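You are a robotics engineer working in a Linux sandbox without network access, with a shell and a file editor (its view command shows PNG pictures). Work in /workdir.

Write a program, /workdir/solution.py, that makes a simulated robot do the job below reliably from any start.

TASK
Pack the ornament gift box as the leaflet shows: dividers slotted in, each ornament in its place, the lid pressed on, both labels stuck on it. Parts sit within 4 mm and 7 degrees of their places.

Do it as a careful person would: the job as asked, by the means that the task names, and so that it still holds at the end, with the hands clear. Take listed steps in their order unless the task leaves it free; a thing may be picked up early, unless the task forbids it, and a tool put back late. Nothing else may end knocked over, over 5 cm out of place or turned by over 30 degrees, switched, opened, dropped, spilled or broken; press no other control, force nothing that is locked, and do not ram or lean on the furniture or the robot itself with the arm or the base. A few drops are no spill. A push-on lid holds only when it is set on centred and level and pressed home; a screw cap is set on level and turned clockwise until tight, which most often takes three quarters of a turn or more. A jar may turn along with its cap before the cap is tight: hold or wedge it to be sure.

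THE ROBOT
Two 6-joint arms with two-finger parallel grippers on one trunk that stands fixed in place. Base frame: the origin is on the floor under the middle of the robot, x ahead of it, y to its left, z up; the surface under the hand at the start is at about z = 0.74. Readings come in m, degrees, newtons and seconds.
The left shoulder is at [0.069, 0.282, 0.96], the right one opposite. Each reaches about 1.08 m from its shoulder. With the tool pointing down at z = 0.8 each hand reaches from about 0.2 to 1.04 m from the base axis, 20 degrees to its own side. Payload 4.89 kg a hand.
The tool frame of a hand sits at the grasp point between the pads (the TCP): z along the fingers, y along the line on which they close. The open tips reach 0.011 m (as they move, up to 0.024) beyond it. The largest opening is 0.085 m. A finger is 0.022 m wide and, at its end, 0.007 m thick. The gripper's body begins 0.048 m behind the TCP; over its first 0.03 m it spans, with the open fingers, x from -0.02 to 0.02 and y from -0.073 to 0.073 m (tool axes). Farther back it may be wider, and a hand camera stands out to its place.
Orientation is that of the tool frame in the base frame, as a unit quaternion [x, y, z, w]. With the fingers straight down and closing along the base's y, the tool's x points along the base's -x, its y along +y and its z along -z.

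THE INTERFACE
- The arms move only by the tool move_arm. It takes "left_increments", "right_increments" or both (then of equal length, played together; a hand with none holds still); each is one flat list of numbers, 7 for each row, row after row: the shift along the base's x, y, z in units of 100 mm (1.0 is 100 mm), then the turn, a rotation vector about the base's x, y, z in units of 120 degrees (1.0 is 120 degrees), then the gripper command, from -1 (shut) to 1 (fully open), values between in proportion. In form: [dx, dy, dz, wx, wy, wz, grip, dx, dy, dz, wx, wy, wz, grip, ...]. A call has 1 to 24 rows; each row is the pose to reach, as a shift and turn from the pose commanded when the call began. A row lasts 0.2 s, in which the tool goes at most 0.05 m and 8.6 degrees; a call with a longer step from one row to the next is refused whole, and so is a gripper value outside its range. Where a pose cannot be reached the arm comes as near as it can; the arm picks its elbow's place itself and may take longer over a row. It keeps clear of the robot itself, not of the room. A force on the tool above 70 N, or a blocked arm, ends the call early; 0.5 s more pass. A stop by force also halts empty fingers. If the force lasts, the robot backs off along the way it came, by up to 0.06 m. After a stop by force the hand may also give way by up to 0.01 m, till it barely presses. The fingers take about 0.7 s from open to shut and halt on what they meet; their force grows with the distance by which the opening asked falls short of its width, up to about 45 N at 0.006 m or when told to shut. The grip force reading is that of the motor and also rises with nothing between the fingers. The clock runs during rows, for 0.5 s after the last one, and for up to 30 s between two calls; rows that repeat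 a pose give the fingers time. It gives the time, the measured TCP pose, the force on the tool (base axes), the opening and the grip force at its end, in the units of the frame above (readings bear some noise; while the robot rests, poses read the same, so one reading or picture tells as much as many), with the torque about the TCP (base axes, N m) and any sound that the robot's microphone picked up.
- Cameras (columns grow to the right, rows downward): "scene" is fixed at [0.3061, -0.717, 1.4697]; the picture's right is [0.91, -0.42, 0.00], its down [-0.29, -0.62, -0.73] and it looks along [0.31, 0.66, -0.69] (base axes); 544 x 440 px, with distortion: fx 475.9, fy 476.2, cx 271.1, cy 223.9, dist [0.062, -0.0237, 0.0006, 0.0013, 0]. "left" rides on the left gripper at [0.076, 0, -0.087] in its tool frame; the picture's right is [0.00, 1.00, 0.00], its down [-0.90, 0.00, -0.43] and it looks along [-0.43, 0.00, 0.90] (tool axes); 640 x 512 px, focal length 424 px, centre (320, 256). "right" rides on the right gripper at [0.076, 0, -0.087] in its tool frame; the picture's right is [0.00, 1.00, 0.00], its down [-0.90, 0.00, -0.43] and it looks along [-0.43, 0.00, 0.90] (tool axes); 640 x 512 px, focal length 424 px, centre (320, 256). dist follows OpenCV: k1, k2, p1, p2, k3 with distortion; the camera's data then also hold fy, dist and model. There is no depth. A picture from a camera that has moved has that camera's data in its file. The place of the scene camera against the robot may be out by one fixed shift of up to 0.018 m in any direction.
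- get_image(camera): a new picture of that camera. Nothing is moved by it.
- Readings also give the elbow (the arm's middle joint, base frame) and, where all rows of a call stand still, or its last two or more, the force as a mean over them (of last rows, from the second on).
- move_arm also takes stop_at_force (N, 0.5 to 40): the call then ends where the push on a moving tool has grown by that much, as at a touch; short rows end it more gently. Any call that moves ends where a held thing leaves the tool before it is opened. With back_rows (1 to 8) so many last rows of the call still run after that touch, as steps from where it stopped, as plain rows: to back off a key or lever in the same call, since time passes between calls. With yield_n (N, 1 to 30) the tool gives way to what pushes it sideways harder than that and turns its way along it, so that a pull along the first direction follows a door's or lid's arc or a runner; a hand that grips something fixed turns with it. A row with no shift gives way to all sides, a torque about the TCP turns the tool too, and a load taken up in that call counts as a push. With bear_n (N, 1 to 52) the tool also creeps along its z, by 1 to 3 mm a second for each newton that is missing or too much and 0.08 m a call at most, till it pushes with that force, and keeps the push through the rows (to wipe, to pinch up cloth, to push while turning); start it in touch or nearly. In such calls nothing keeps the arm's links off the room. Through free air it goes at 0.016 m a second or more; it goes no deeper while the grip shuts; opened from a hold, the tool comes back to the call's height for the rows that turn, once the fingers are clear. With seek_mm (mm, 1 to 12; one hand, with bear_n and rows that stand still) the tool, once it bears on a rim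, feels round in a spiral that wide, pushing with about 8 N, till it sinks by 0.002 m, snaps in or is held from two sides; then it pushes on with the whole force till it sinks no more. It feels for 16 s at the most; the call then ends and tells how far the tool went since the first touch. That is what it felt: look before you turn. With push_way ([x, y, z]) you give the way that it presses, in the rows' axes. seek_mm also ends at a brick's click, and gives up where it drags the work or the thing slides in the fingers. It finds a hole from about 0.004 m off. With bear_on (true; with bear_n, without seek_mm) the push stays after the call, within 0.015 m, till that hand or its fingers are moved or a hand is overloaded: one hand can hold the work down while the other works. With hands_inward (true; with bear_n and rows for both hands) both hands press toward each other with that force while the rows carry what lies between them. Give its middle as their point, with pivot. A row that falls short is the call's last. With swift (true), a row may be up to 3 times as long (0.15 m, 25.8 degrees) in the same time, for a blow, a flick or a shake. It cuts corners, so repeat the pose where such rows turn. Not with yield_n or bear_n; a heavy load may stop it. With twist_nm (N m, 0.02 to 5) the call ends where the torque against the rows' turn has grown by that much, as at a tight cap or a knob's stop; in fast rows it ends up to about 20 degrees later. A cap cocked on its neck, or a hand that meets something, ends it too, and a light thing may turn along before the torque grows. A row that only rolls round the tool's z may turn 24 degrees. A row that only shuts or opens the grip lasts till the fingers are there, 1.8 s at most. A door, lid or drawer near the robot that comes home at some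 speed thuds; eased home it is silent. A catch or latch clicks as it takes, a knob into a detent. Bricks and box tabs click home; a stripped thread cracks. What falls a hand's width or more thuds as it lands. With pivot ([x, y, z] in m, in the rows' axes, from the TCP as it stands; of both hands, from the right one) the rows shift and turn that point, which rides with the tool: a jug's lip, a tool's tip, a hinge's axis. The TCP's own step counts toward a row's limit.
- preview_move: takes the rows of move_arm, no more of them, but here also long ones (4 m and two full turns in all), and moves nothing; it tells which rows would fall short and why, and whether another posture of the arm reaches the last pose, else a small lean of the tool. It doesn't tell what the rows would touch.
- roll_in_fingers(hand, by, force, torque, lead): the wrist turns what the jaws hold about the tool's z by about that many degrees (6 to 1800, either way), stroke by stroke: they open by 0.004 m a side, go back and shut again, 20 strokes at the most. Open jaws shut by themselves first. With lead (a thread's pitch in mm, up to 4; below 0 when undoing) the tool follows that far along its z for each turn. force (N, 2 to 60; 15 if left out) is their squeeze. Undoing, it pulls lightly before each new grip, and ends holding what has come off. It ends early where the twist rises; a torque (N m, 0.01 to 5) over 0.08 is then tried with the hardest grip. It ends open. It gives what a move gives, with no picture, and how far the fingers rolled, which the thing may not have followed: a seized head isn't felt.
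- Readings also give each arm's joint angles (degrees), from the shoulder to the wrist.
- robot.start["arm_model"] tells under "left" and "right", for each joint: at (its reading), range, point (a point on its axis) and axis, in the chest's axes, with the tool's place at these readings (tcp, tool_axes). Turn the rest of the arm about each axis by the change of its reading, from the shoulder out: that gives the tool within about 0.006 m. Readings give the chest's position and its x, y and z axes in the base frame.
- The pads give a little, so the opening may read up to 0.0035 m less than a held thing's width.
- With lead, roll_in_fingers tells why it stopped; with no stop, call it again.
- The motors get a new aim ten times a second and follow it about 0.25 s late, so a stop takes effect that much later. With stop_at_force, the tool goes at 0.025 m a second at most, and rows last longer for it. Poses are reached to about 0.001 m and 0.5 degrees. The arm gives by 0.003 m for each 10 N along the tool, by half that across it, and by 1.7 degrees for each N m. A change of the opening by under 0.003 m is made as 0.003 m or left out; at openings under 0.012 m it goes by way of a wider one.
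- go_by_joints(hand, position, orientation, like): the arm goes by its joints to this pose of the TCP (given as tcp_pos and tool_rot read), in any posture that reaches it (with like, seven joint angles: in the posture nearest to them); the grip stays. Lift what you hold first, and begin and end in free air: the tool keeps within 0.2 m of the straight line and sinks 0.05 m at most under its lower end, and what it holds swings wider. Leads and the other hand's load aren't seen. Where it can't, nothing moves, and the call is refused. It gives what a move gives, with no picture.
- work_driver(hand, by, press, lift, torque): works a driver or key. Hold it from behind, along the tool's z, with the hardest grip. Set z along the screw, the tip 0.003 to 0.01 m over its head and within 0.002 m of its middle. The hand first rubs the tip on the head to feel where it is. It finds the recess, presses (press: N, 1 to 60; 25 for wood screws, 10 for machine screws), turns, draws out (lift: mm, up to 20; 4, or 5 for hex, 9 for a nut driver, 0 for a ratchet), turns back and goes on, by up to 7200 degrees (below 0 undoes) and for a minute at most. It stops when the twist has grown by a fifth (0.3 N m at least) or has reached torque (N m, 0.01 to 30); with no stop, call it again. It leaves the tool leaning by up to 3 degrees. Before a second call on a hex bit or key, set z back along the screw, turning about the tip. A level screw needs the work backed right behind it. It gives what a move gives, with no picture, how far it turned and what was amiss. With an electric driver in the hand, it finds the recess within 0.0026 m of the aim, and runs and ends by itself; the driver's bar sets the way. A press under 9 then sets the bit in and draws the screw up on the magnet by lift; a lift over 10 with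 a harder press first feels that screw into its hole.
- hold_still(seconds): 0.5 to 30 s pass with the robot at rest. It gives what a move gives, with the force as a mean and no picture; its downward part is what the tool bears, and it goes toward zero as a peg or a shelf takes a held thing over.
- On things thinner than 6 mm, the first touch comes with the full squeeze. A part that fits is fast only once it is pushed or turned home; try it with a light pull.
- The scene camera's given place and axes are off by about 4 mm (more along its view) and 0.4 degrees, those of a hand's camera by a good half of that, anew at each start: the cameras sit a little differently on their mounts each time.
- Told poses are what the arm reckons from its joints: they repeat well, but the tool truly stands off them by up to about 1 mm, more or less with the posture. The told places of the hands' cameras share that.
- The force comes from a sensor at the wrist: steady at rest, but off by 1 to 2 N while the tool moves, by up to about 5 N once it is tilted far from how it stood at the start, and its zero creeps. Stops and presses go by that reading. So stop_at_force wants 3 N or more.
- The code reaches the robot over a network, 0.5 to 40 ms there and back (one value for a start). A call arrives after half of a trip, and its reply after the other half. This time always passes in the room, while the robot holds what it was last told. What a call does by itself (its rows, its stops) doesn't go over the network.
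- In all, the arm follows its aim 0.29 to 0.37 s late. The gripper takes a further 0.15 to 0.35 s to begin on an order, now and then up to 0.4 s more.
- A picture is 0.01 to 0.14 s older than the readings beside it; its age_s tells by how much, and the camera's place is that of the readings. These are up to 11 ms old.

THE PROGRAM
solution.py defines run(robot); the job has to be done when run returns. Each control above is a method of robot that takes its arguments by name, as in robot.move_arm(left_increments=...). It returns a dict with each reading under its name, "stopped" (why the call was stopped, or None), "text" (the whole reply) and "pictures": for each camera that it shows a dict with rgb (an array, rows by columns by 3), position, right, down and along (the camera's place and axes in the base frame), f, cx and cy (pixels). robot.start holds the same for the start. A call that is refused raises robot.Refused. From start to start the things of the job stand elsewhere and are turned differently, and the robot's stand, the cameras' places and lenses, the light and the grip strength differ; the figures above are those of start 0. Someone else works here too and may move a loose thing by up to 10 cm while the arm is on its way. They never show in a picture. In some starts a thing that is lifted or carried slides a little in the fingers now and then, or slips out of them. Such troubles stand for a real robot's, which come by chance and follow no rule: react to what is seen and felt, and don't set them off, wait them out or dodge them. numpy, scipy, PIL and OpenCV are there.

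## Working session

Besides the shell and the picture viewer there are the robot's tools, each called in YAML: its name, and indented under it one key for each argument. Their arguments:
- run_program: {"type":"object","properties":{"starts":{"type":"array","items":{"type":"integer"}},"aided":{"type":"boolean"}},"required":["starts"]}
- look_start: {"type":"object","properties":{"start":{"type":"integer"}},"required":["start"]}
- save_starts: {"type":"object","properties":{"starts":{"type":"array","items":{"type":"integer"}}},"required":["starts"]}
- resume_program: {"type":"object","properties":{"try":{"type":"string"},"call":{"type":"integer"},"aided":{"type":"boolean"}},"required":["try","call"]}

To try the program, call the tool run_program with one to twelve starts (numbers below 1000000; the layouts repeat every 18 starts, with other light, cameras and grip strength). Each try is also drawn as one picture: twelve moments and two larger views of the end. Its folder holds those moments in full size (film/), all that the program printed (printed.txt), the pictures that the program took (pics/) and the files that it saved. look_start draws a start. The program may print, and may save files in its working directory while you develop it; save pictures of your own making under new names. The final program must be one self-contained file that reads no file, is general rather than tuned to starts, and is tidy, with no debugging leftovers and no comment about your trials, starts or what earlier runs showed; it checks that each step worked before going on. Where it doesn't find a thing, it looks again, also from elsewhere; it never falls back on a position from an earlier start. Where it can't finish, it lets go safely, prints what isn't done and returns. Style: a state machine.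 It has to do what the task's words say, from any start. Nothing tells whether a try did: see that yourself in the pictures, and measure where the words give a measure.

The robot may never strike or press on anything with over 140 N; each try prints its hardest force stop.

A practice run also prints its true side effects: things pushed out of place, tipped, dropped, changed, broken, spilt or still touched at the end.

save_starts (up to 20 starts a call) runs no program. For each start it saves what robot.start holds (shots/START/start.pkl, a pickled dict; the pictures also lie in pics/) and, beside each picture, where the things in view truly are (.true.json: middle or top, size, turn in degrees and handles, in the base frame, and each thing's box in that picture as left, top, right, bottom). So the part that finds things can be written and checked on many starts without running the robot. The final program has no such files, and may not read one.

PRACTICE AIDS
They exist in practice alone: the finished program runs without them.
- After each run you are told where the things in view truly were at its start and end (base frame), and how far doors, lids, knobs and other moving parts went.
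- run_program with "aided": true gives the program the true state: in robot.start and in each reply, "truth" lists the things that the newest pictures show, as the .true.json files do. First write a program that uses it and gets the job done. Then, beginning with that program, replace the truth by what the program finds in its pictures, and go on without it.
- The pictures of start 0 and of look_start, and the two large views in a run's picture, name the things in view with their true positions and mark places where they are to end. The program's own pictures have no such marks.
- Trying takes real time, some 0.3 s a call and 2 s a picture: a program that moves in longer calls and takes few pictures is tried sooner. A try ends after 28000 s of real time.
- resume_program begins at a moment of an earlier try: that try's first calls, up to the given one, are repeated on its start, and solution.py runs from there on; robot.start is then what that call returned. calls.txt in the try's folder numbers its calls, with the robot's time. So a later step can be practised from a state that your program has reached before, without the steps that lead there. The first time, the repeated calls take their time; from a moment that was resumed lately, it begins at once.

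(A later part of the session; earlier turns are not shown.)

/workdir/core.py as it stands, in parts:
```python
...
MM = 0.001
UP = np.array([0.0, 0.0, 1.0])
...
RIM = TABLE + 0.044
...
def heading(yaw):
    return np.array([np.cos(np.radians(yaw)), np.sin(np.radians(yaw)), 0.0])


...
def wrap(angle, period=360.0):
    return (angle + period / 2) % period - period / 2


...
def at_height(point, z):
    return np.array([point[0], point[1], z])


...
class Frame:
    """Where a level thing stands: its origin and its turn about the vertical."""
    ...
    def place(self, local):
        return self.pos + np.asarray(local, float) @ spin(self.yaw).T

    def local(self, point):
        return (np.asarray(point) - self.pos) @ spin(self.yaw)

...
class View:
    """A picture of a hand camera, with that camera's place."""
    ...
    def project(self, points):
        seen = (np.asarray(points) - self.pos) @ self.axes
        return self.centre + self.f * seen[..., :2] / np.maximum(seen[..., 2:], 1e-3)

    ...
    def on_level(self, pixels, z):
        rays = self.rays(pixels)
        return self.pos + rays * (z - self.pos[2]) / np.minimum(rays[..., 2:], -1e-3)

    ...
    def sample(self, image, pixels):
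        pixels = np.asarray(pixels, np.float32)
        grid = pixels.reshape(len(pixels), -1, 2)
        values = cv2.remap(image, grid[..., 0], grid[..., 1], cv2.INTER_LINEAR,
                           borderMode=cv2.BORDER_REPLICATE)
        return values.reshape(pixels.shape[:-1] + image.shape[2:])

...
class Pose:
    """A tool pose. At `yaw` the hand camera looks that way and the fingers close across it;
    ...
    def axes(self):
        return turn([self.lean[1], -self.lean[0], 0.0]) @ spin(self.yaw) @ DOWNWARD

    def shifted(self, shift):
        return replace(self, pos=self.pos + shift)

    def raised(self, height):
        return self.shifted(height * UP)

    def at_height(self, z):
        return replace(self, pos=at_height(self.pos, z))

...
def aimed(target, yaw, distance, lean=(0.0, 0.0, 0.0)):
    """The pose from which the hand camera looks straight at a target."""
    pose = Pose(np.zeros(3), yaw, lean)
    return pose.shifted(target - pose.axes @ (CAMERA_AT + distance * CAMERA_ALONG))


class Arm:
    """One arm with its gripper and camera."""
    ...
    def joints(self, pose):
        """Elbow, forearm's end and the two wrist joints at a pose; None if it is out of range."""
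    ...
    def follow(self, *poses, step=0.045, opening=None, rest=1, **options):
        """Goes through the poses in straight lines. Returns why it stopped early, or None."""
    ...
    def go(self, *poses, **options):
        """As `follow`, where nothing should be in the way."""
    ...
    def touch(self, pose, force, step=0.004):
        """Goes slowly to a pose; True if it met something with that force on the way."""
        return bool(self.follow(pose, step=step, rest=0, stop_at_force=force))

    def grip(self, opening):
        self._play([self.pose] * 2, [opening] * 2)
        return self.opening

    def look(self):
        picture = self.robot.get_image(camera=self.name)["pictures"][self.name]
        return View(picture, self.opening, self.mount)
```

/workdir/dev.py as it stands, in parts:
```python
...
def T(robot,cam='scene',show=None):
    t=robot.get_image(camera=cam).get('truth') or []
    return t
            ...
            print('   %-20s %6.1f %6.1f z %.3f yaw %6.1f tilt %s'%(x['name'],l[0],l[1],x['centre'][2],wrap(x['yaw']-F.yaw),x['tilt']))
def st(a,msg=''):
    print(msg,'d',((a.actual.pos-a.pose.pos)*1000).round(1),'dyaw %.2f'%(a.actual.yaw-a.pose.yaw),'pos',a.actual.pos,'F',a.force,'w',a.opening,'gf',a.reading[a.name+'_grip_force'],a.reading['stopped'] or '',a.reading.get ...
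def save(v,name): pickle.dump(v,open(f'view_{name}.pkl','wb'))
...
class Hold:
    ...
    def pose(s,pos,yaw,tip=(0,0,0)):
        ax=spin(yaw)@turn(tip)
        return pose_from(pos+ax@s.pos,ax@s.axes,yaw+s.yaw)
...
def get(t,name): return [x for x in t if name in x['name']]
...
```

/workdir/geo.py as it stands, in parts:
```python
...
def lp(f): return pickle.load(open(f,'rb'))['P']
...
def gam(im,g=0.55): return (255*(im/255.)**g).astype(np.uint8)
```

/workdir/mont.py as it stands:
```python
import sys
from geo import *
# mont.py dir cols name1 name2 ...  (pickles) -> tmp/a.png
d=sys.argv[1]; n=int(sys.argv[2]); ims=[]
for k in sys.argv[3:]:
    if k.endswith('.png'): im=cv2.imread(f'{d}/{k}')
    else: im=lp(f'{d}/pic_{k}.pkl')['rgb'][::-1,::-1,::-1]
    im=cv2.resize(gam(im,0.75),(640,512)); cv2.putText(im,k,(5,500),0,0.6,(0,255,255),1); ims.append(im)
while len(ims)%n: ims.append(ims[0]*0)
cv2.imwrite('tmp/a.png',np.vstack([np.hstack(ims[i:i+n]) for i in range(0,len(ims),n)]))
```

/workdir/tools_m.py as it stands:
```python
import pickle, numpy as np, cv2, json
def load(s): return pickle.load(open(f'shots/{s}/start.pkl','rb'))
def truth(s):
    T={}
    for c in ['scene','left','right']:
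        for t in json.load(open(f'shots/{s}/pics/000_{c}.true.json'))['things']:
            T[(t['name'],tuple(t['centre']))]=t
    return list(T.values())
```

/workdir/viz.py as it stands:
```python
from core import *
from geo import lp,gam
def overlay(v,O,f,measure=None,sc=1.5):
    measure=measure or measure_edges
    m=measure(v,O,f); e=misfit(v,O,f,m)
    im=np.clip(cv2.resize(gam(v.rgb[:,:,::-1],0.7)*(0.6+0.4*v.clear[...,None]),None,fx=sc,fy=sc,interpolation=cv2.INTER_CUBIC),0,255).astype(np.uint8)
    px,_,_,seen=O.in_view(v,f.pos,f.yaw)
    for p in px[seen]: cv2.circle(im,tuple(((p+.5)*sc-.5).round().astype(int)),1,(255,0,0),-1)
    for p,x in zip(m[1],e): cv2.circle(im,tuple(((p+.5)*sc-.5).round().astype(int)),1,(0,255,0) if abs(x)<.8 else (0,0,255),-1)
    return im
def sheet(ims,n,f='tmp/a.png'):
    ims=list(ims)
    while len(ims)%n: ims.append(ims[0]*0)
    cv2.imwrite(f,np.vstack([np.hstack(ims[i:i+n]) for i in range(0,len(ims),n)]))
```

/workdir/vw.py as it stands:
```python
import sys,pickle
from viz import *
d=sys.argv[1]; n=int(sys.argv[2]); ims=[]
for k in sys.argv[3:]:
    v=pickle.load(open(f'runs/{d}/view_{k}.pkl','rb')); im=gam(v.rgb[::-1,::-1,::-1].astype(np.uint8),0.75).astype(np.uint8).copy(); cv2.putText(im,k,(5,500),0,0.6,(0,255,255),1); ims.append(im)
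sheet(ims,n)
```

```bash
cd /workdir; head -14 runs/026_start0/printed.txt; cat runs/026_start0/calls.txt | tail -22; python vw.py 026_start0 1 a
```

```text
k 0 d [-0.3  0.   1.4] dyaw 0.00 pos [ 0.6781 -0.0146  0.811 ] F [-1.5 -1.7  9.3] w 0.0389 gf 43.1  
     [0.21, 0.07, 0.01]
k 1 d [-0.1  0.1  3.4] dyaw 0.00 pos [ 0.6783 -0.0145  0.811 ] F [-2.  -1.6 13.4] w 0.0389 gf 43.5  
     [0.12, 0.17, 0.01]
k 2 d [0.  0.1 5.4] dyaw 0.00 pos [ 0.6784 -0.0145  0.811 ] F [-1.5  0.  17. ] w 0.0389 gf 43.6  
     [0.11, 0.22, 0.0]
k 3 d [0.2 0.1 7.3] dyaw 0.00 pos [ 0.6786 -0.0145  0.8109] F [-2.7 -0.5 21. ] w 0.0389 gf 43.8  
     [0.08, 0.22, 0.01]
k 4 d [0.4 0.  8.9] dyaw -0.11 pos [ 0.6788 -0.0146  0.8105] F [-1.5 -2.1 24.9] w 0.0389 gf 43.4  
     [0.12, 0.23, 0.02]
k 5 d [ 0.6  0.2 10.8] dyaw -0.11 pos [ 0.679  -0.0144  0.8104] F [-2.3 -2.3 28.9] w 0.0389 gf 43.3  
     [0.07, 0.28, 0.01]
k 6 d [ 0.8  0.3 12.8] dyaw -0.11 pos [ 0.6792 -0.0143  0.8104] F [-3.2 -2.6 32.8] w 0.0389 gf 43.1  
     [0.01, 0.31, 0.02]
252 411.6 s move_arm
253 411.6 s get_image
254 411.7 s get_image
255 412.9 s move_arm
256 414.2 s move_arm
257 415.5 s move_arm
258 416.7 s move_arm
259 418.0 s move_arm
260 419.2 s move_arm
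261 420.5 s move_arm
262 421.8 s move_arm
263 423.0 s move_arm
264 424.3 s move_arm
265 426.5 s move_arm
266 427.6 s move_arm
267 428.6 s move_arm
268 429.7 s move_arm
269 430.7 s move_arm
270 432.4 s move_arm
271 433.8 s move_arm
272 433.9 s get_image
273 433.9 s get_image
```

View /workdir/runs/026_start0/film.png

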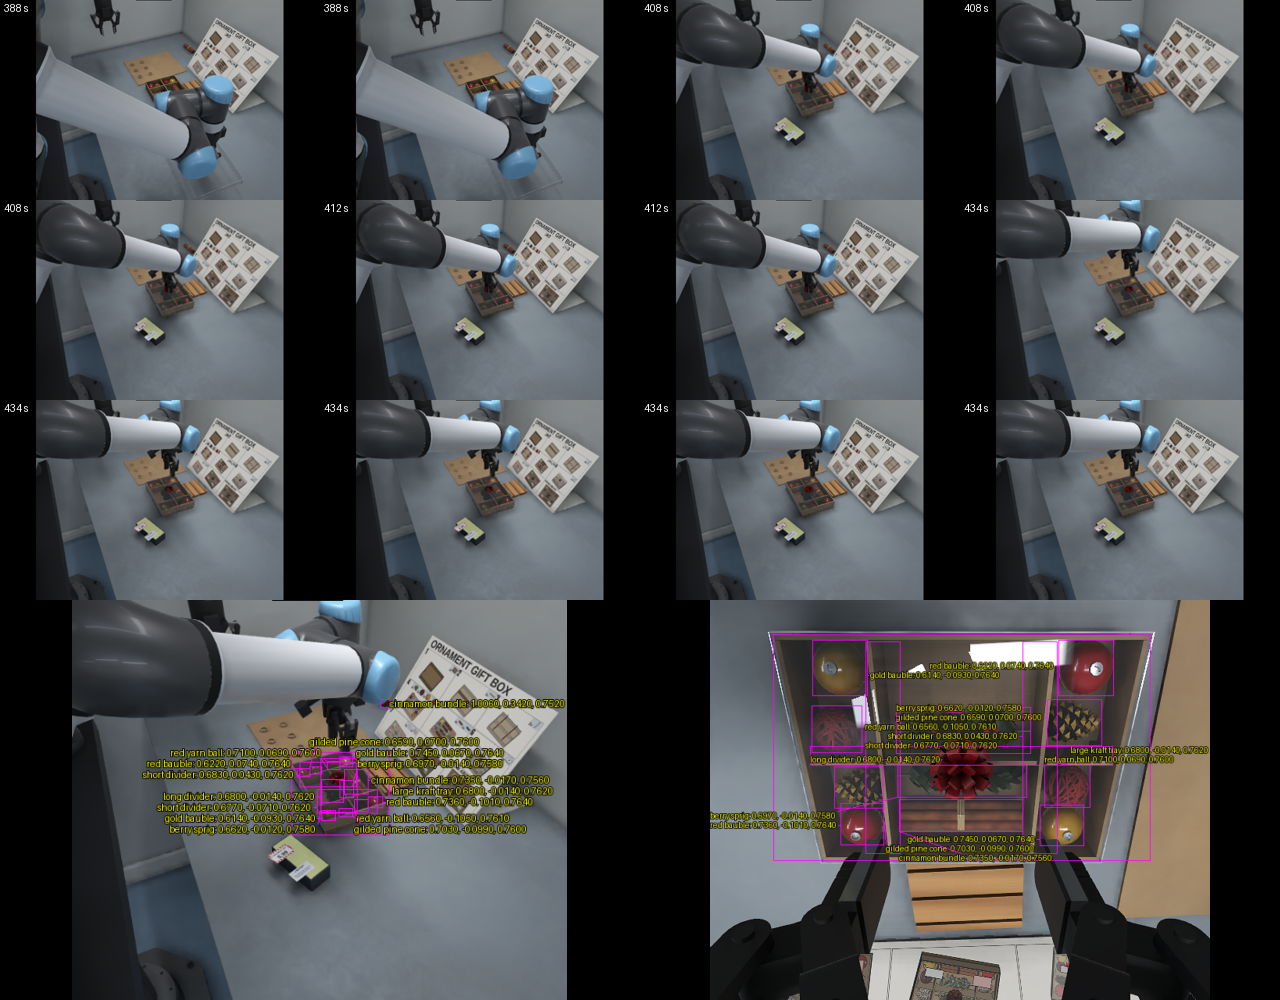

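```bash
cd /workdir; python - <<'E'
s=open('dev.py').read()
s=s.replace("a.reading.get('sound',''))","extra(a.reading))")
s=s.replace("def st(a,msg=''):","def extra(r): return {k:v for k,v in r.items() if not k.startswith(('left','right','chest','text','time','truth','pictures','stopped','arm_model'))} or ''\ndef st(a,msg=''):")
open('dev.py','w').write(s)
E
cat > solution.py <<'E'
import sys; sys.path.insert(0,'/workdir')
from dev import *
import dev
def run(robot):
    L,R=Arm(robot,'left'),Arm(robot,'right')
    R.asked=0.031; R.mount=np.array([-0.87,-0.754,-7.79,-0.045,-0.016,0.01])
    base=R.actual
    R.follow(base.raised(0.004),step=0.003); st(R,'back')
    R.follow(R.pose.raised(0.008),step=0.002); st(R,'pull0');  print(get(T(robot,'right'),'kraft')[0]['centre'])
    R.follow(R.pose.raised(-0.008),step=0.002); st(R,'back'); base=R.pose
    for n in (10,20,30,45):
        R.follow(base.raised(-n*0.0005),step=0.002); st(R,'press %d'%n)
        R.follow(base,step=0.003); st(R,'back')
        R.follow(base.raised(0.008),step=0.002); st(R,'pull');  print(get(T(robot,'right'),'kraft')[0]['centre'])
        R.follow(base,step=0.002)
E
```

```text
(no output)
```

resume_program:
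  try: "025_start0"
  call: 254
  aided: true

```text
start 0: the program ran to its end; ended at 448 s after 24 calls; force stops 0; side effects: gb lid is still touched; picture: runs/027_start0/film.png
truly, at the start (base frame, m): large kraft tray middle [0.674, -0.017, 0.762], turned -93.0 degrees; long divider middle [0.795, -0.017, 0.764], turned -89.0 degrees; short divider middle [0.829, -0.016, 0.764], turned -89.0 degrees; short divider middle [0.863, -0.015, 0.764], turned -89.0 degrees; red bauble middle [0.613, 0.172, 0.764], turned 70.0 degrees; red bauble middle [0.479, 0.311, 0.76], turned 46.0 degrees; gold bauble middle [0.717, 0.26, 0.764], turned -2.0 degrees; gold bauble middle [0.827, 0.187, 0.764], turned -169.0 degrees; red yarn ball middle [0.83, 0.093, 0.756], turned 101.0 degrees; red yarn ball middle [0.407, 0.286, 0.756], turned -175.0 degrees; gilded pine cone middle [0.731, 0.325, 0.759], turned -180.0 degrees; gilded pine cone middle [0.732, 0.205, 0.759], turned 0.0 degrees; berry sprig middle [0.717, 0.413, 0.757], turned 57.0 degrees; cinnamon bundle middle [0.845, 0.329, 0.756], turned -90.0 degrees; berry sprig middle [0.509, 0.053, 0.754], turned 179.0 degrees; cinnamon bundle middle [1.006, 0.342, 0.752], turned -86.0 degrees
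truly, at the end (base frame, m): large kraft tray middle [0.678, -0.015, 0.764], turned -93.0 degrees; long divider middle [0.678, -0.015, 0.764], turned -93.0 degrees; short divider middle [0.675, -0.072, 0.764], turned 177.0 degrees; short divider middle [0.681, 0.042, 0.763], turned 177.0 degrees; red bauble middle [0.734, -0.102, 0.765], turned 71.0 degrees; red bauble middle [0.622, 0.072, 0.766], turned 46.0 degrees; gold bauble middle [0.743, 0.066, 0.765], turned -2.0 degrees; gold bauble middle [0.613, -0.095, 0.766], turned -169.0 degrees; red yarn ball middle [0.654, -0.106, 0.763], turned 156.0 degrees; red yarn ball middle [0.709, 0.068, 0.761], turned -175.0 degrees; gilded pine cone middle [0.657, 0.069, 0.762], turned 177.0 degrees; gilded pine cone middle [0.701, -0.1, 0.762], turned -2.0 degrees; berry sprig middle [0.695, -0.015, 0.76], turned -3.0 degrees; cinnamon bundle middle [0.733, -0.018, 0.757], turned -93.0 degrees; berry sprig middle [0.66, -0.014, 0.76], turned 177.0 degrees; cinnamon bundle middle [1.006, 0.342, 0.752], turned -86.0 degrees
back d [-0.2 -0.1 -2.7] dyaw 0.00 pos [ 0.6782 -0.0147  0.8129] F [ 0.3 -1.3 -0.5] w 0.0389 gf 43.7  
pull0 d [ 0.2 -0.4 -3.6] dyaw 0.00 pos [ 0.6786 -0.015   0.82  ] F [-0.3 -1.2 -0.6] w 0.0389 gf 42.9  
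[0.678, -0.015, 0.762]
back d [-0.6  0.1 -2.8] dyaw 0.00 pos [ 0.6778 -0.0145  0.8128] F [ 0.1 -0.4 -0.3] w 0.0389 gf 43.6  
press 10 d [-0.6 -0.1  0.2] dyaw -0.11 pos [ 0.6778 -0.0147  0.8108] F [-1.3 -1.2  6.4] w 0.0389 gf 43.3  {'heard': 'snap'}
back d [-0.3 -0.2 -3.4] dyaw -0.11 pos [ 0.6781 -0.0148  0.8122] F [ 0.5  0.  -1.6] w 0.0389 gf 42.8  
pull d [-0.3  0.  -3.5] dyaw -0.11 pos [ 0.6781 -0.0146  0.8201] F [ 0.1 -0.8 -1.7] w 0.0389 gf 43.3  
[0.678, -0.015, 0.771]
press 20 d [0.  0.1 5. ] dyaw 0.00 pos [ 0.6784 -0.0145  0.8106] F [-3.6 -2.8 15.9] w 0.0389 gf 43.6  
back d [-0.1 -0.1 -3.3] dyaw 0.00 pos [ 0.6783 -0.0147  0.8123] F [ 0.4 -0.6 -1.6] w 0.0389 gf 43.8  
pull d [-0.7  0.3 -3.3] dyaw 0.00 pos [ 0.6777 -0.0143  0.8203] F [ 0.8 -0.4 -2.1] w 0.0389 gf 42.7  
[0.677, -0.015, 0.772]
press 30 d [-0.1  0.3 10.1] dyaw 0.00 pos [ 0.6783 -0.0143  0.8107] F [-4.8 -0.9 26.2] w 0.0389 gf 43.4  
back d [-0.3 -0.7 -3.4] dyaw 0.00 pos [ 0.6781 -0.0153  0.8122] F [ 0.8 -0.4 -1.3] w 0.0389 gf 43.5  
pull d [-0.1 -0.7 -3. ] dyaw 0.00 pos [ 0.6783 -0.0153  0.8206] F [ 0.1 -0.1 -2. ] w 0.0389 gf 42.9  
[0.678, -0.015, 0.772]
press 45 d [ 0.7  0.1 17.2] dyaw 0.00 pos [ 0.6791 -0.0145  0.8103] F [-7.5 -4.6 39.5] w 0.0389 gf 43.9  
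back d [-0.4 -0.5 -3.5] dyaw 0.00 pos [ 0.678  -0.0151  0.8121] F [-0.8 -0.7 -2.2] w 0.0389 gf 43.3  
pull d [-0.1 -0.3 -3.1] dyaw 0.00 pos [ 0.6783 -0.0149  0.8205] F [ 0.1  0.2 -2. ] w 0.0389 gf 43.6  
[0.678, -0.015, 0.772]
```

```bash
cd /workdir; cat runs/027_start0/printed.txt
```

```text
back d [-0.2 -0.1 -2.7] dyaw 0.00 pos [ 0.6782 -0.0147  0.8129] F [ 0.3 -1.3 -0.5] w 0.0389 gf 43.7  
pull0 d [ 0.2 -0.4 -3.6] dyaw 0.00 pos [ 0.6786 -0.015   0.82  ] F [-0.3 -1.2 -0.6] w 0.0389 gf 42.9  
[0.678, -0.015, 0.762]
back d [-0.6  0.1 -2.8] dyaw 0.00 pos [ 0.6778 -0.0145  0.8128] F [ 0.1 -0.4 -0.3] w 0.0389 gf 43.6  
press 10 d [-0.6 -0.1  0.2] dyaw -0.11 pos [ 0.6778 -0.0147  0.8108] F [-1.3 -1.2  6.4] w 0.0389 gf 43.3  {'heard': 'snap'}
back d [-0.3 -0.2 -3.4] dyaw -0.11 pos [ 0.6781 -0.0148  0.8122] F [ 0.5  0.  -1.6] w 0.0389 gf 42.8  
pull d [-0.3  0.  -3.5] dyaw -0.11 pos [ 0.6781 -0.0146  0.8201] F [ 0.1 -0.8 -1.7] w 0.0389 gf 43.3  
[0.678, -0.015, 0.771]
press 20 d [0.  0.1 5. ] dyaw 0.00 pos [ 0.6784 -0.0145  0.8106] F [-3.6 -2.8 15.9] w 0.0389 gf 43.6  
back d [-0.1 -0.1 -3.3] dyaw 0.00 pos [ 0.6783 -0.0147  0.8123] F [ 0.4 -0.6 -1.6] w 0.0389 gf 43.8  
pull d [-0.7  0.3 -3.3] dyaw 0.00 pos [ 0.6777 -0.0143  0.8203] F [ 0.8 -0.4 -2.1] w 0.0389 gf 42.7  
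[0.677, -0.015, 0.772]
press 30 d [-0.1  0.3 10.1] dyaw 0.00 pos [ 0.6783 -0.0143  0.8107] F [-4.8 -0.9 26.2] w 0.0389 gf 43.4  
back d [-0.3 -0.7 -3.4] dyaw 0.00 pos [ 0.6781 -0.0153  0.8122] F [ 0.8 -0.4 -1.3] w 0.0389 gf 43.5  
pull d [-0.1 -0.7 -3. ] dyaw 0.00 pos [ 0.6783 -0.0153  0.8206] F [ 0.1 -0.1 -2. ] w 0.0389 gf 42.9  
[0.678, -0.015, 0.772]
press 45 d [ 0.7  0.1 17.2] dyaw 0.00 pos [ 0.6791 -0.0145  0.8103] F [-7.5 -4.6 39.5] w 0.0389 gf 43.9  
back d [-0.4 -0.5 -3.5] dyaw 0.00 pos [ 0.678  -0.0151  0.8121] F [-0.8 -0.7 -2.2] w 0.0389 gf 43.3  
pull d [-0.1 -0.3 -3.1] dyaw 0.00 pos [ 0.6783 -0.0149  0.8205] F [ 0.1  0.2 -2. ] w 0.0389 gf 43.6  
[0.678, -0.015, 0.772]
```

```bash
cd /workdir
python - <<'E'
from viz import *
ims=[]
for s in (0,1,3,4):
    for k in ('K0','K1'):
        P=lp(f'runs/007_start{s}/pic_{k}.pkl'); ims.append(gam(P['rgb'][::-1,::-1,::-1],0.75).astype(np.uint8).copy())
sheet(ims[:6],2)
E
```

```text
(no output)
```

View /workdir/tmp/a.png

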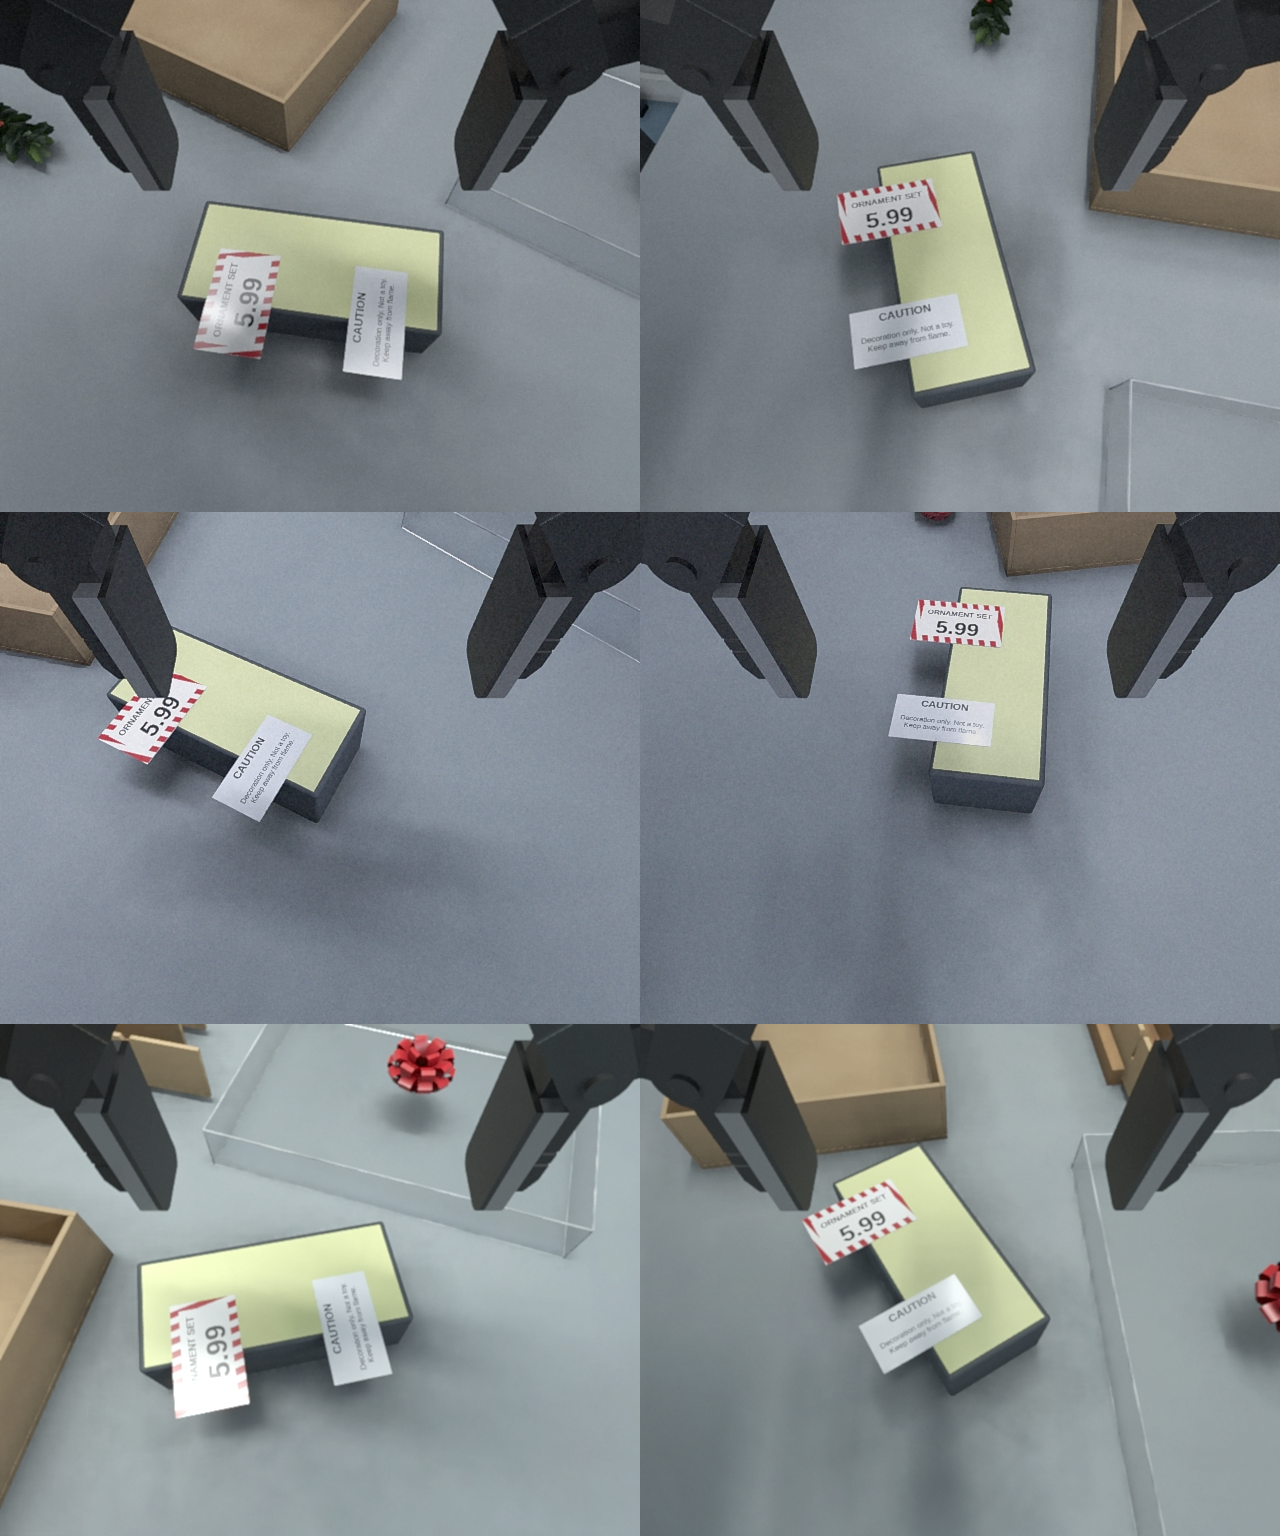

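```bash
cd /workdir; ls -la tmp | head -50; ls runs | head -40; ls runs/00[1-6]*/ | head -80
```

```text
total 13564
drwxr-xr-x 2 agent agent    4096 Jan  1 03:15 .
drwxr-xr-x 9 agent agent    4096 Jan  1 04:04 ..
-rw-r--r-- 1 agent agent 2488202 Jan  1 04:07 a.png
-rw-r--r-- 1 agent agent 1079570 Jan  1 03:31 b.png
-rw-r--r-- 1 agent agent 1969614 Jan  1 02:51 c.png
-rw-r--r-- 1 agent agent 1975026 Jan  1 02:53 d.png
-rw-r--r-- 1 agent agent 2212932 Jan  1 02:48 m0.png
-rw-r--r-- 1 agent agent 2072660 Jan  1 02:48 m1.png
-rw-r--r-- 1 agent agent 2061396 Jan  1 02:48 m2.png
-rw-r--r-- 1 agent agent    2226 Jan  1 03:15 t0.pkl
002_start1
003_start0
004_start0
005_start0
006_start0
007_start0
007_start1
007_start2
007_start3
007_start4
007_start5
007_start6
007_start7
007_start8
008_start0
009_start0
010_start0
011_start0
012_start0
013_start0
014_start0
015_start0
016_start0
017_start0
018_start0
019_start0
020_start0
021_start0
022_start0
023_start0
024_start0
025_start0
026_start0
027_start0
runs/002_start1/:
pics

runs/003_start0/:
calls.txt
film
film.png
pic_leaf0.pkl
pic_leaf1.pkl
pic_leaf2.pkl
pic_leaf3.pkl
pic_leaf4.pkl
pic_top0.pkl
pic_top1.pkl
pic_top2.pkl
pic_top3.pkl
pics
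printed.txt
solution.py

runs/004_start0/:
calls.txt
film
film.png
pic_leaf0.pkl
pic_leaf1.pkl
pic_leaf2.pkl
pic_leaf3.pkl
pic_leaf4.pkl
pic_leaf5.pkl
pic_leaf6.pkl
pic_leaf7.pkl
pics
printed.txt
solution.py

runs/005_start0/:
calls.txt
film
film.png
pic_g0.pkl
pic_g1.pkl
pic_g2.pkl
pic_g3.pkl
pic_g4.pkl
pic_g5.pkl
pics
printed.txt
solution.py

runs/006_start0/:
calls.txt
film
film.png
pic_bow.pkl
pic_div.pkl
pic_guide.pkl
pic_guide2.pkl
pic_lab.pkl
pic_lab2.pkl
pics
printed.txt
solution.py
```

```bash
cd /workdir; python mont.py runs/004_start0 2 leaf0 leaf1 leaf2 leaf3 leaf4 leaf5 leaf6 leaf7; python - <<'E'
import cv2
im=cv2.imread('/workdir/tmp/a.png'); print(im.shape)
E
```

```text
(2048, 1280, 3)
```

View /workdir/tmp/a.png

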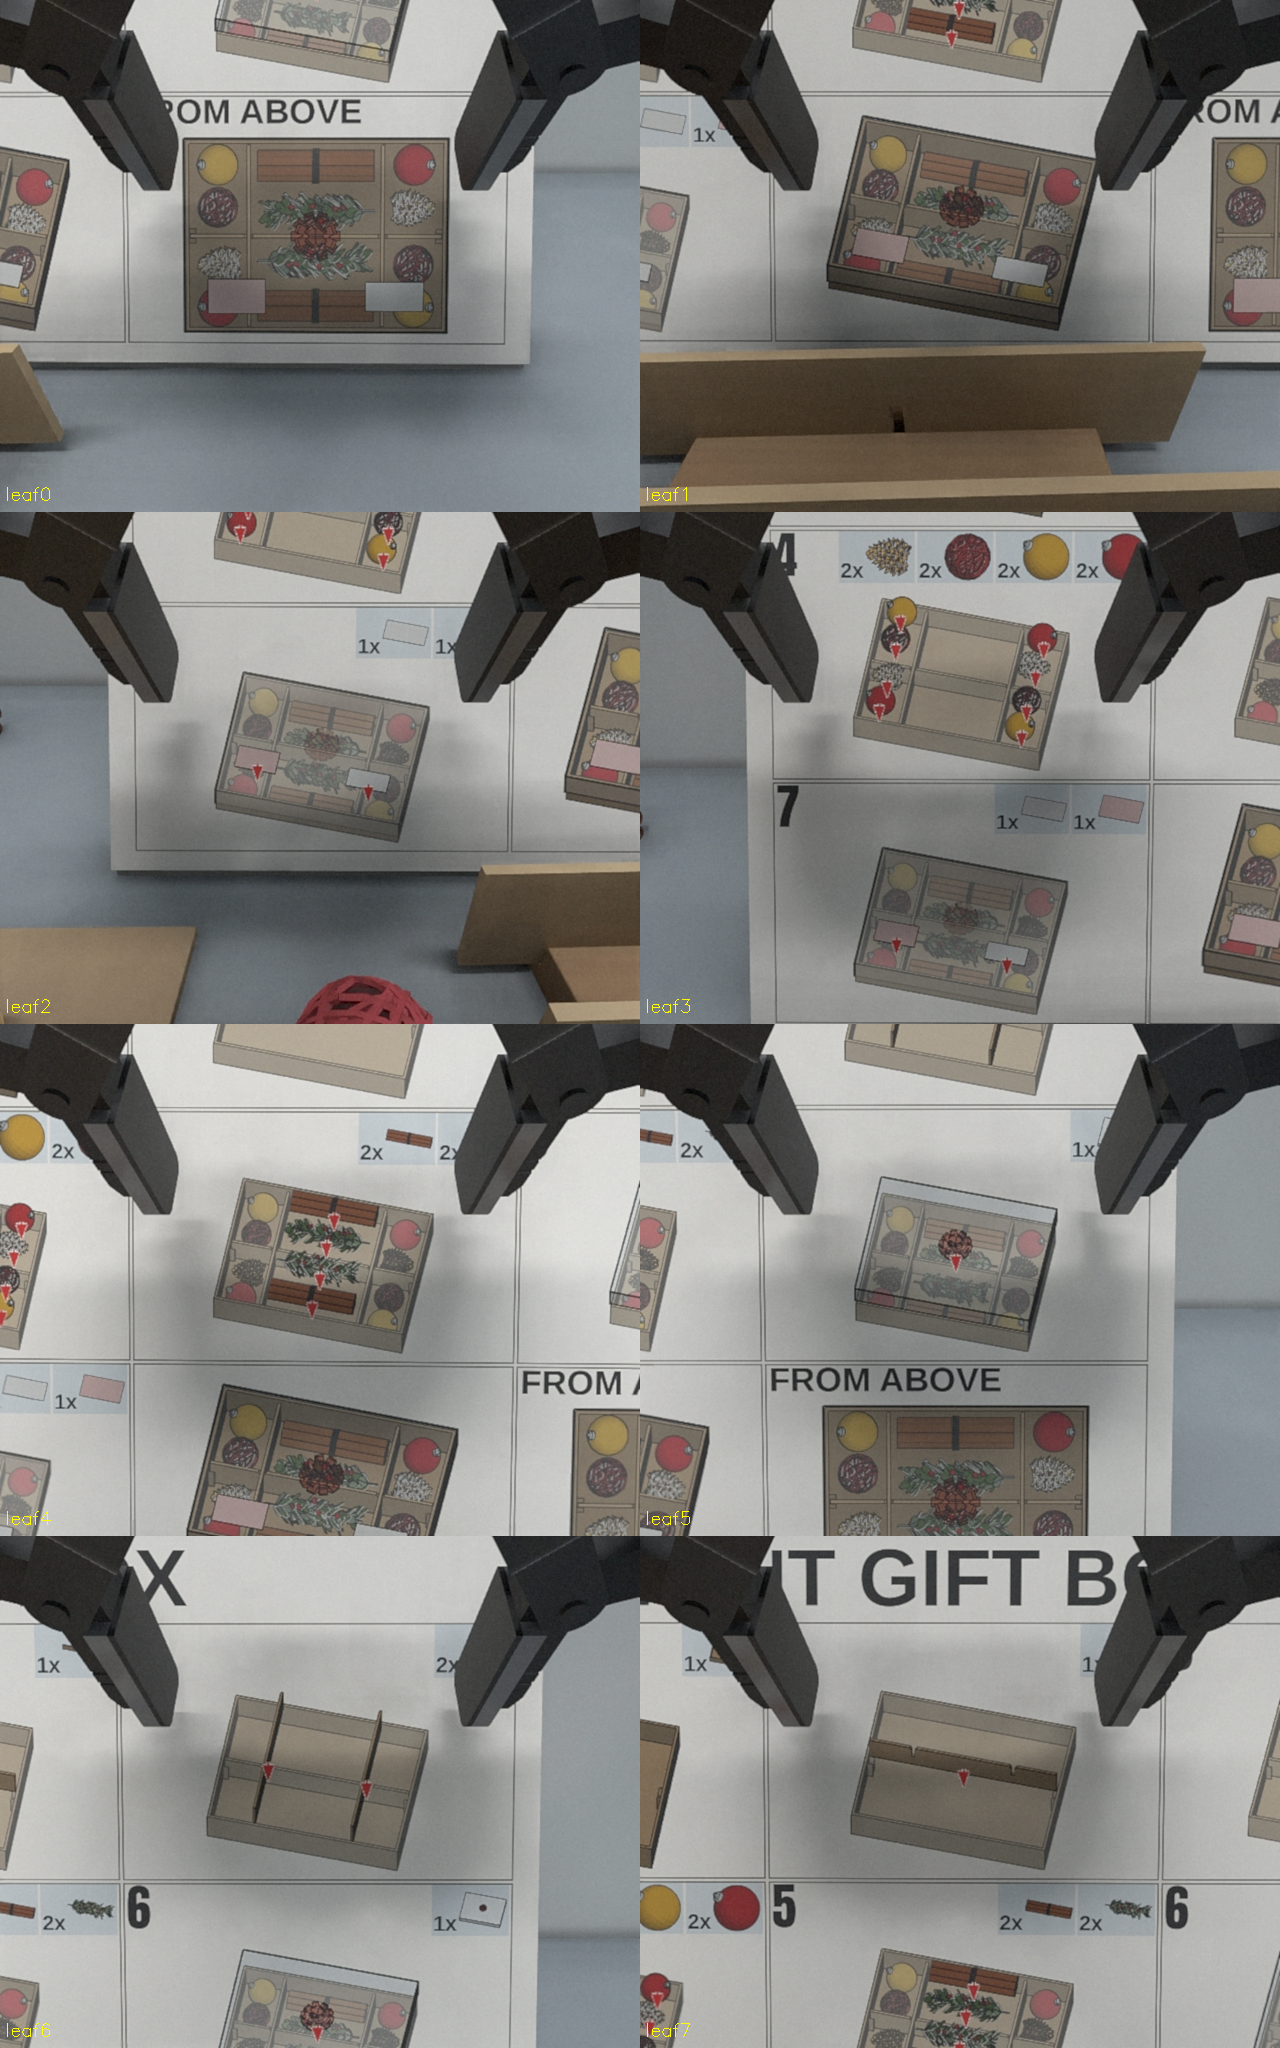

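```bash
cd /workdir; python - <<'E'
from tools_m import *
names=set()
for s in range(18):
    t=truth(s); names|={x['name'] for x in t}
    print(s,[(x['name'][:14],x['centre'][:2],x['yaw']) for x in t if any(k in x['name'] for k in ('tray','lid','label','long'))])
print(names)
E
grep -h -o "[a-z ]*\(label\|lid\)[a-z ]*" -r runs/007_start*/printed.txt | sort | uniq -c; python - <<'E'
import pickle,glob
for s in range(9):
    seen={}
    for f in glob.glob(f'/workdir/runs/007_start{s}/pic_*.pkl'):
        for x in pickle.load(open(f,'rb'))['truth']:
            if any(k in x['name'] for k in ('lid','label','leaf')): seen[x['name']]={k:v for k,v in x.items() if k!='box'}
    print(s,seen)
E
```

```text
0 [('large kraft tr', [0.674, -0.017], -93.0), ('long divider', [0.795, -0.017], -89.0)]
1 [('large kraft tr', [0.718, -0.04], -91.0), ('long divider', [0.84, -0.054], -100.0)]
2 [('large kraft tr', [0.46, 0.019], 175.0), ('long divider', [0.673, -0.016], -73.0)]
3 [('large kraft tr', [0.437, -0.062], 95.0), ('long divider', [0.659, -0.07], -90.0)]
4 [('large kraft tr', [0.58, -0.016], -130.0), ('long divider', [0.894, -0.064], -90.0)]
5 [('large kraft tr', [0.637, -0.036], 127.0), ('long divider', [0.893, -0.009], -87.0)]
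6 [('large kraft tr', [0.63, -0.041], -10.0), ('long divider', [0.838, -0.016], -90.0)]
7 [('large kraft tr', [0.67, 0.025], -90.0), ('long divider', [0.794, 0.014], -95.0)]
8 [('large kraft tr', [0.662, -0.011], 5.0), ('long divider', [0.829, -0.058], -79.0)]
9 [('large kraft tr', [0.579, -0.052], 3.0), ('long divider', [0.774, -0.123], -108.0)]
10 [('large kraft tr', [0.525, -0.004], 124.0), ('long divider', [0.814, 0.046], -111.0)]
11 [('large kraft tr', [0.426, -0.063], 175.0), ('long divider', [0.667, -0.069], -70.0)]
12 [('large kraft tr', [0.553, -0.073], 82.0), ('long divider', [0.753, -0.077], -57.0)]
13 [('large kraft tr', [0.621, 0.005], 77.0), ('long divider', [0.78, 0.03], -106.0)]
14 [('large kraft tr', [0.606, -0.061], 110.0), ('long divider', [0.848, -0.025], -90.0)]
15 [('large kraft tr', [0.439, -0.077], -38.0), ('long divider', [0.659, -0.115], -108.0)]
16 [('large kraft tr', [0.394, 0.053], -7.0), ('long divider', [0.697, 0.093], -89.0)]
17 [('large kraft tr', [0.579, -0.003], 167.0), ('long divider', [0.848, -0.025], -90.0)]
{'gilded pine cone', 'short divider', 'cinnamon bundle', 'red yarn ball', 'berry sprig', 'red bauble', 'long divider', 'gold bauble', 'large kraft tray'}
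0 {}
1 {}
2 {}
3 {}
4 {}
5 {'striped price label': {'name': 'striped price label', 'centre': [0.74, -0.247, 0.78], 'size': [0.05, 0.03, 0.0], 'yaw': -20.0, 'tilt': 0, 'foot_top_z': [0.78, 0.781]}}
6 {}
7 {}
8 {}
```

```bash
cd /workdir; cat > t_lab.py <<'E'
import pickle,time
from dev import *
from viz import *
M=pickle.load(open('mounts.pkl','rb'))
def block(v):
    s=v.smooth; m=((s[...,1]>1.2*s[...,2])&(s[...,1]>0.95*s[...,0])&(s[...,1]>90)).astype(np.uint8)
    n,lab,stt,_=cv2.connectedComponentsWithStats(m); k=1+stt[1:,4].argmax()
    px=np.argwhere(lab==k)[:,::-1]; p=v.on_level(px,0.78)
    (x,y),(w,h),a=cv2.minAreaRect((p[:,:2]*1000).astype(np.float32))
    if w>h: a+=90; w,h=h,w
    f=Frame(np.array([x*MM,y*MM,.78]),a)
    if f.local(p.mean(0))[0]<0: f.yaw+=180
    f.yaw=wrap(f.yaw); return f,w,h
if __name__=='__main__':
  ims=[]
  for s in range(9):
    V=[View(lp(f'runs/007_start{s}/pic_K{k}.pkl'),0.085,M[s,'right']) for k in (0,1)]
    for v in V: print(s,*block(v))
    f=block(V[1])[0]
    g=np.stack(np.meshgrid(np.arange(-60,40,.25),np.arange(70,-70,-.25)),-1)*MM; g=np.dstack([g,g[...,0]*0])
    im=V[1].sample(V[1].rgb,V[1].project(f.place(g)))[...,::-1].clip(0,255).astype(np.uint8).copy()
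    for x in range(-60,40,10): cv2.line(im,((x+60)*4,0),((x+60)*4,8 if x else 20),(0,0,255))
    for y in range(-70,70,10): cv2.line(im,(0,(70-y)*4),(8 if y else 20,(70-y)*4),(0,0,255))
    ims.append(im)
  sheet(ims[:8],4)
E
python t_lab.py
```

```text
0 Frame(pos=array([ 0.5065, -0.185 ,  0.78  ]), yaw=19.00604820251465) 50.85236740112305 119.01329040527344
0 Frame(pos=array([ 0.5061, -0.1847,  0.78  ]), yaw=18.980722427368164) 50.96604919433594 119.0979232788086
1 Frame(pos=array([ 0.6003, -0.2673,  0.78  ]), yaw=-15.742889404296875) 49.323177337646484 112.46453857421875
1 Frame(pos=array([ 0.6008, -0.2646,  0.78  ]), yaw=-15.727500915527344) 49.26812744140625 117.40288543701172
2 Frame(pos=array([ 0.5091, -0.2613,  0.78  ]), yaw=12.663965225219727) 51.14949417114258 119.29271697998047
2 Frame(pos=array([ 0.5085, -0.2611,  0.78  ]), yaw=12.685013771057129) 50.95289611816406 119.26838684082031
3 Frame(pos=array([ 0.5139, -0.2742,  0.78  ]), yaw=26.711694717407227) 51.37970733642578 119.4751968383789
3 Frame(pos=array([ 0.5137, -0.2738,  0.78  ]), yaw=26.82355499267578) 51.590545654296875 119.84612274169922
4 Frame(pos=array([ 0.737 , -0.3173,  0.78  ]), yaw=-29.808876037597656) 51.06676483154297 119.00054931640625
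4 Frame(pos=array([ 0.7349, -0.3206,  0.78  ]), yaw=-29.641746520996094) 51.27988052368164 110.54141998291016
5 Frame(pos=array([ 0.752 , -0.2837,  0.78  ]), yaw=-20.217247009277344) 51.295963287353516 119.24917602539062
5 Frame(pos=array([ 0.7515, -0.2833,  0.78  ]), yaw=-20.21782684326172) 51.19255828857422 119.33921813964844
6 Frame(pos=array([ 0.6639, -0.2586,  0.78  ]), yaw=27.103206634521484) 51.24483871459961 119.494140625
6 Frame(pos=array([ 0.6636, -0.2577,  0.78  ]), yaw=27.14218521118164) 51.23790740966797 119.45782470703125
7 Frame(pos=array([ 0.5339, -0.2269,  0.78  ]), yaw=-2.8295822143554688) 49.3845100402832 117.1777114868164
7 Frame(pos=array([ 0.5336, -0.2261,  0.78  ]), yaw=-2.8303298950195312) 49.28706741333008 117.16015625
8 Frame(pos=array([ 0.565 , -0.1871,  0.78  ]), yaw=39.11565399169922) 50.524261474609375 118.21441650390625
8 Frame(pos=array([ 0.5653, -0.1867,  0.78  ]), yaw=39.13006591796875) 50.539093017578125 118.47933197021484
```

View /workdir/tmp/a.png

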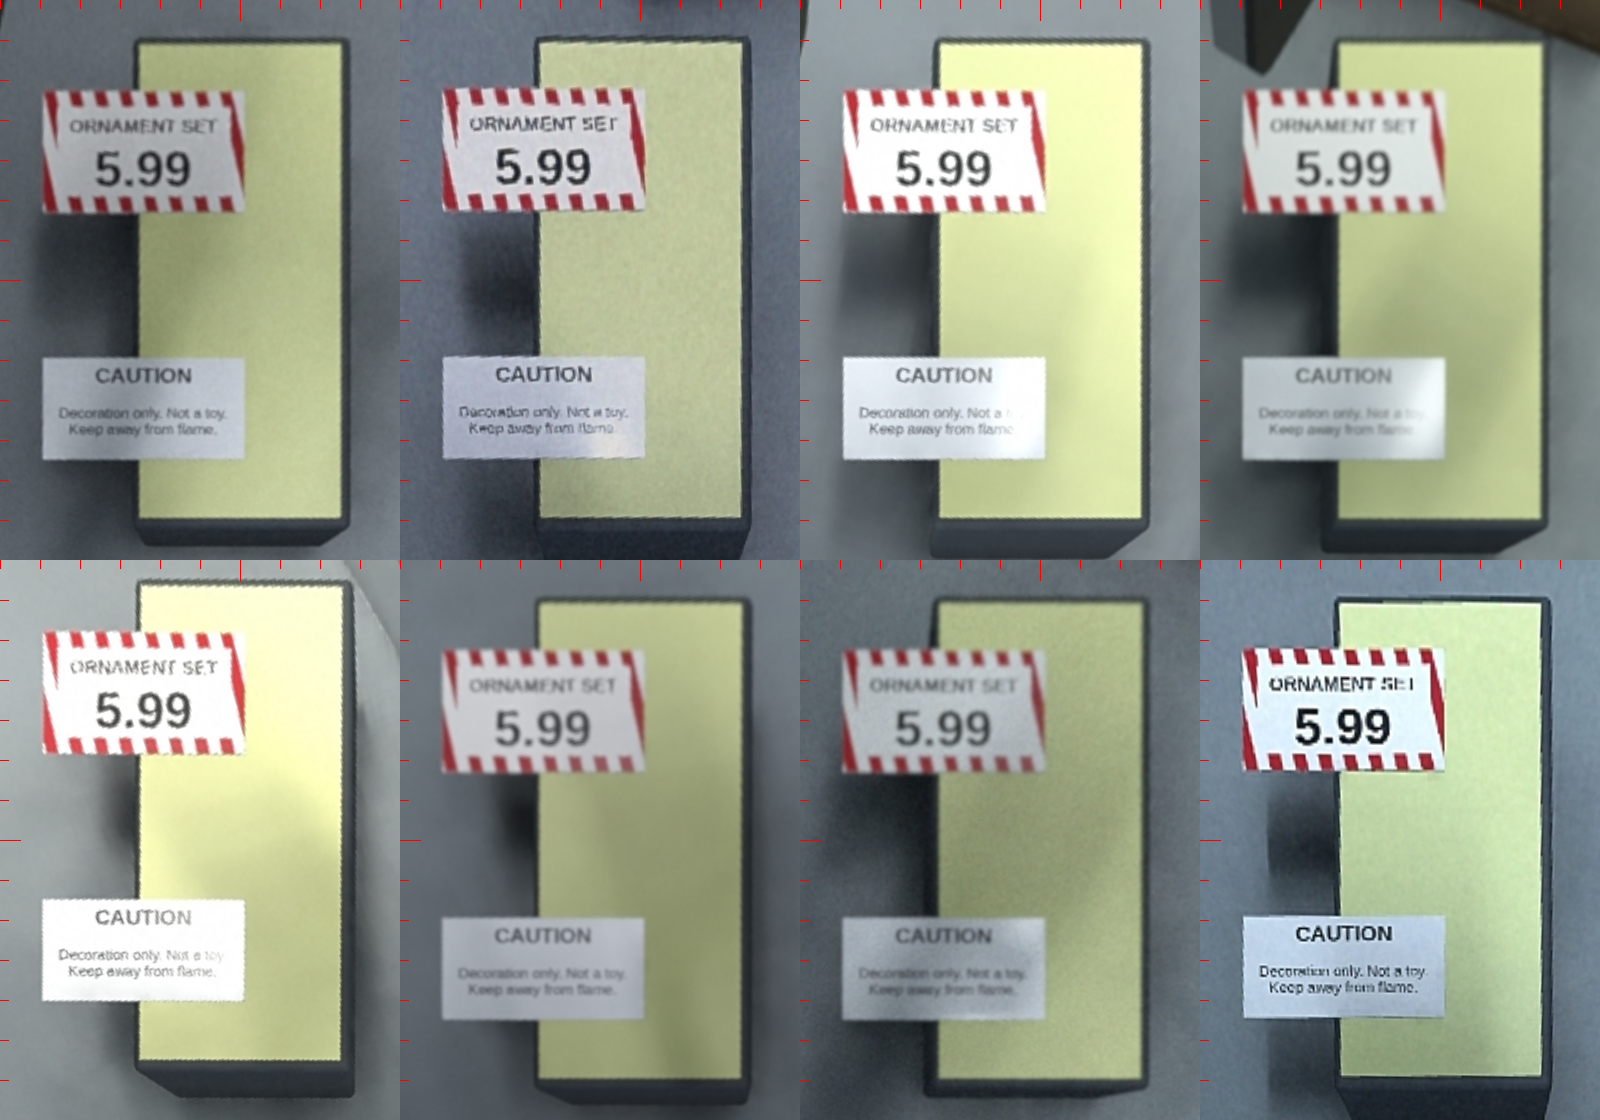

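```bash
cd /workdir; cat >> dev.py <<'E'
def block(v):
    s=v.smooth; m=((s[...,1]>1.2*s[...,2])&(s[...,1]>0.95*s[...,0])&(s[...,1]>90)).astype(np.uint8)
    n,lab,stt,_=cv2.connectedComponentsWithStats(m); k=1+stt[1:,4].argmax()
    px=np.argwhere(lab==k)[:,::-1]; p=v.on_level(px,0.78)
    (x,y),(w,h),a=cv2.minAreaRect((p[:,:2]*1000).astype(np.float32))
    if w>h: a+=90; w,h=h,w
    f=Frame(np.array([x*MM,y*MM,.78]),a)
    if f.local(p.mean(0))[0]<0: f.yaw+=180
    f.yaw=wrap(f.yaw); return f,w,h
def tippose(tip,yaw,lean,side=90,opening=0.0):
    p=Pose(np.array(tip,float),yaw+side,heading(yaw)*lean); return p.shifted(-p.axes[:,2]*0.024)
def back(p,d): return p.shifted(-d*p.axes[:,2])
E
cat > solution.py <<'E'
import sys; sys.path.insert(0,'/workdir')
from dev import *
import dev
def run(robot):
    L,R=Arm(robot,'left'),Arm(robot,'right')
    R.asked=0.06; R.mount=np.array([-0.87,-0.754,-7.79,-0.045,-0.016,0.01]); L.asked=0.085
    B=Frame(np.array([.5063,-.1848,.78]),19.0)
    R.go(aimed(B.pos,60,0.25),opening=0.085); v=R.look(); print(block(v))
    lab=B.place([-0.024,0.032,0])
    L.go(L.pose.at_height(1.0),aimed(lab+0.01*UP,-71,0.27,heading(-71)*35))
    p=tippose(B.place([-0.037,0.032,0.0005]),B.yaw,70)
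    R.go(back(p,0.04).at_height(0.92),opening=0.018); R.go(back(p,0.04)); st(R,'pre'); print(R.reading['right_joint angles'],R.joints(p))
    save(L.look(),'l0'); save(R.look(),'r0')
    print(R.touch(p,5)); st(R,'at'); save(L.look(),'l1'); save(R.look(),'r1')
    R.grip(0); st(R,'grip'); save(L.look(),'l2'); save(R.look(),'r2')
    for k,h in enumerate((0.005,0.012,0.025,0.05)):
        R.follow(p.raised(h),step=0.003); st(R,'lift'); save(L.look(),'l%d'%(k+3)); save(R.look(),'r%d'%(k+3))
E
```

```text
(no output)
```

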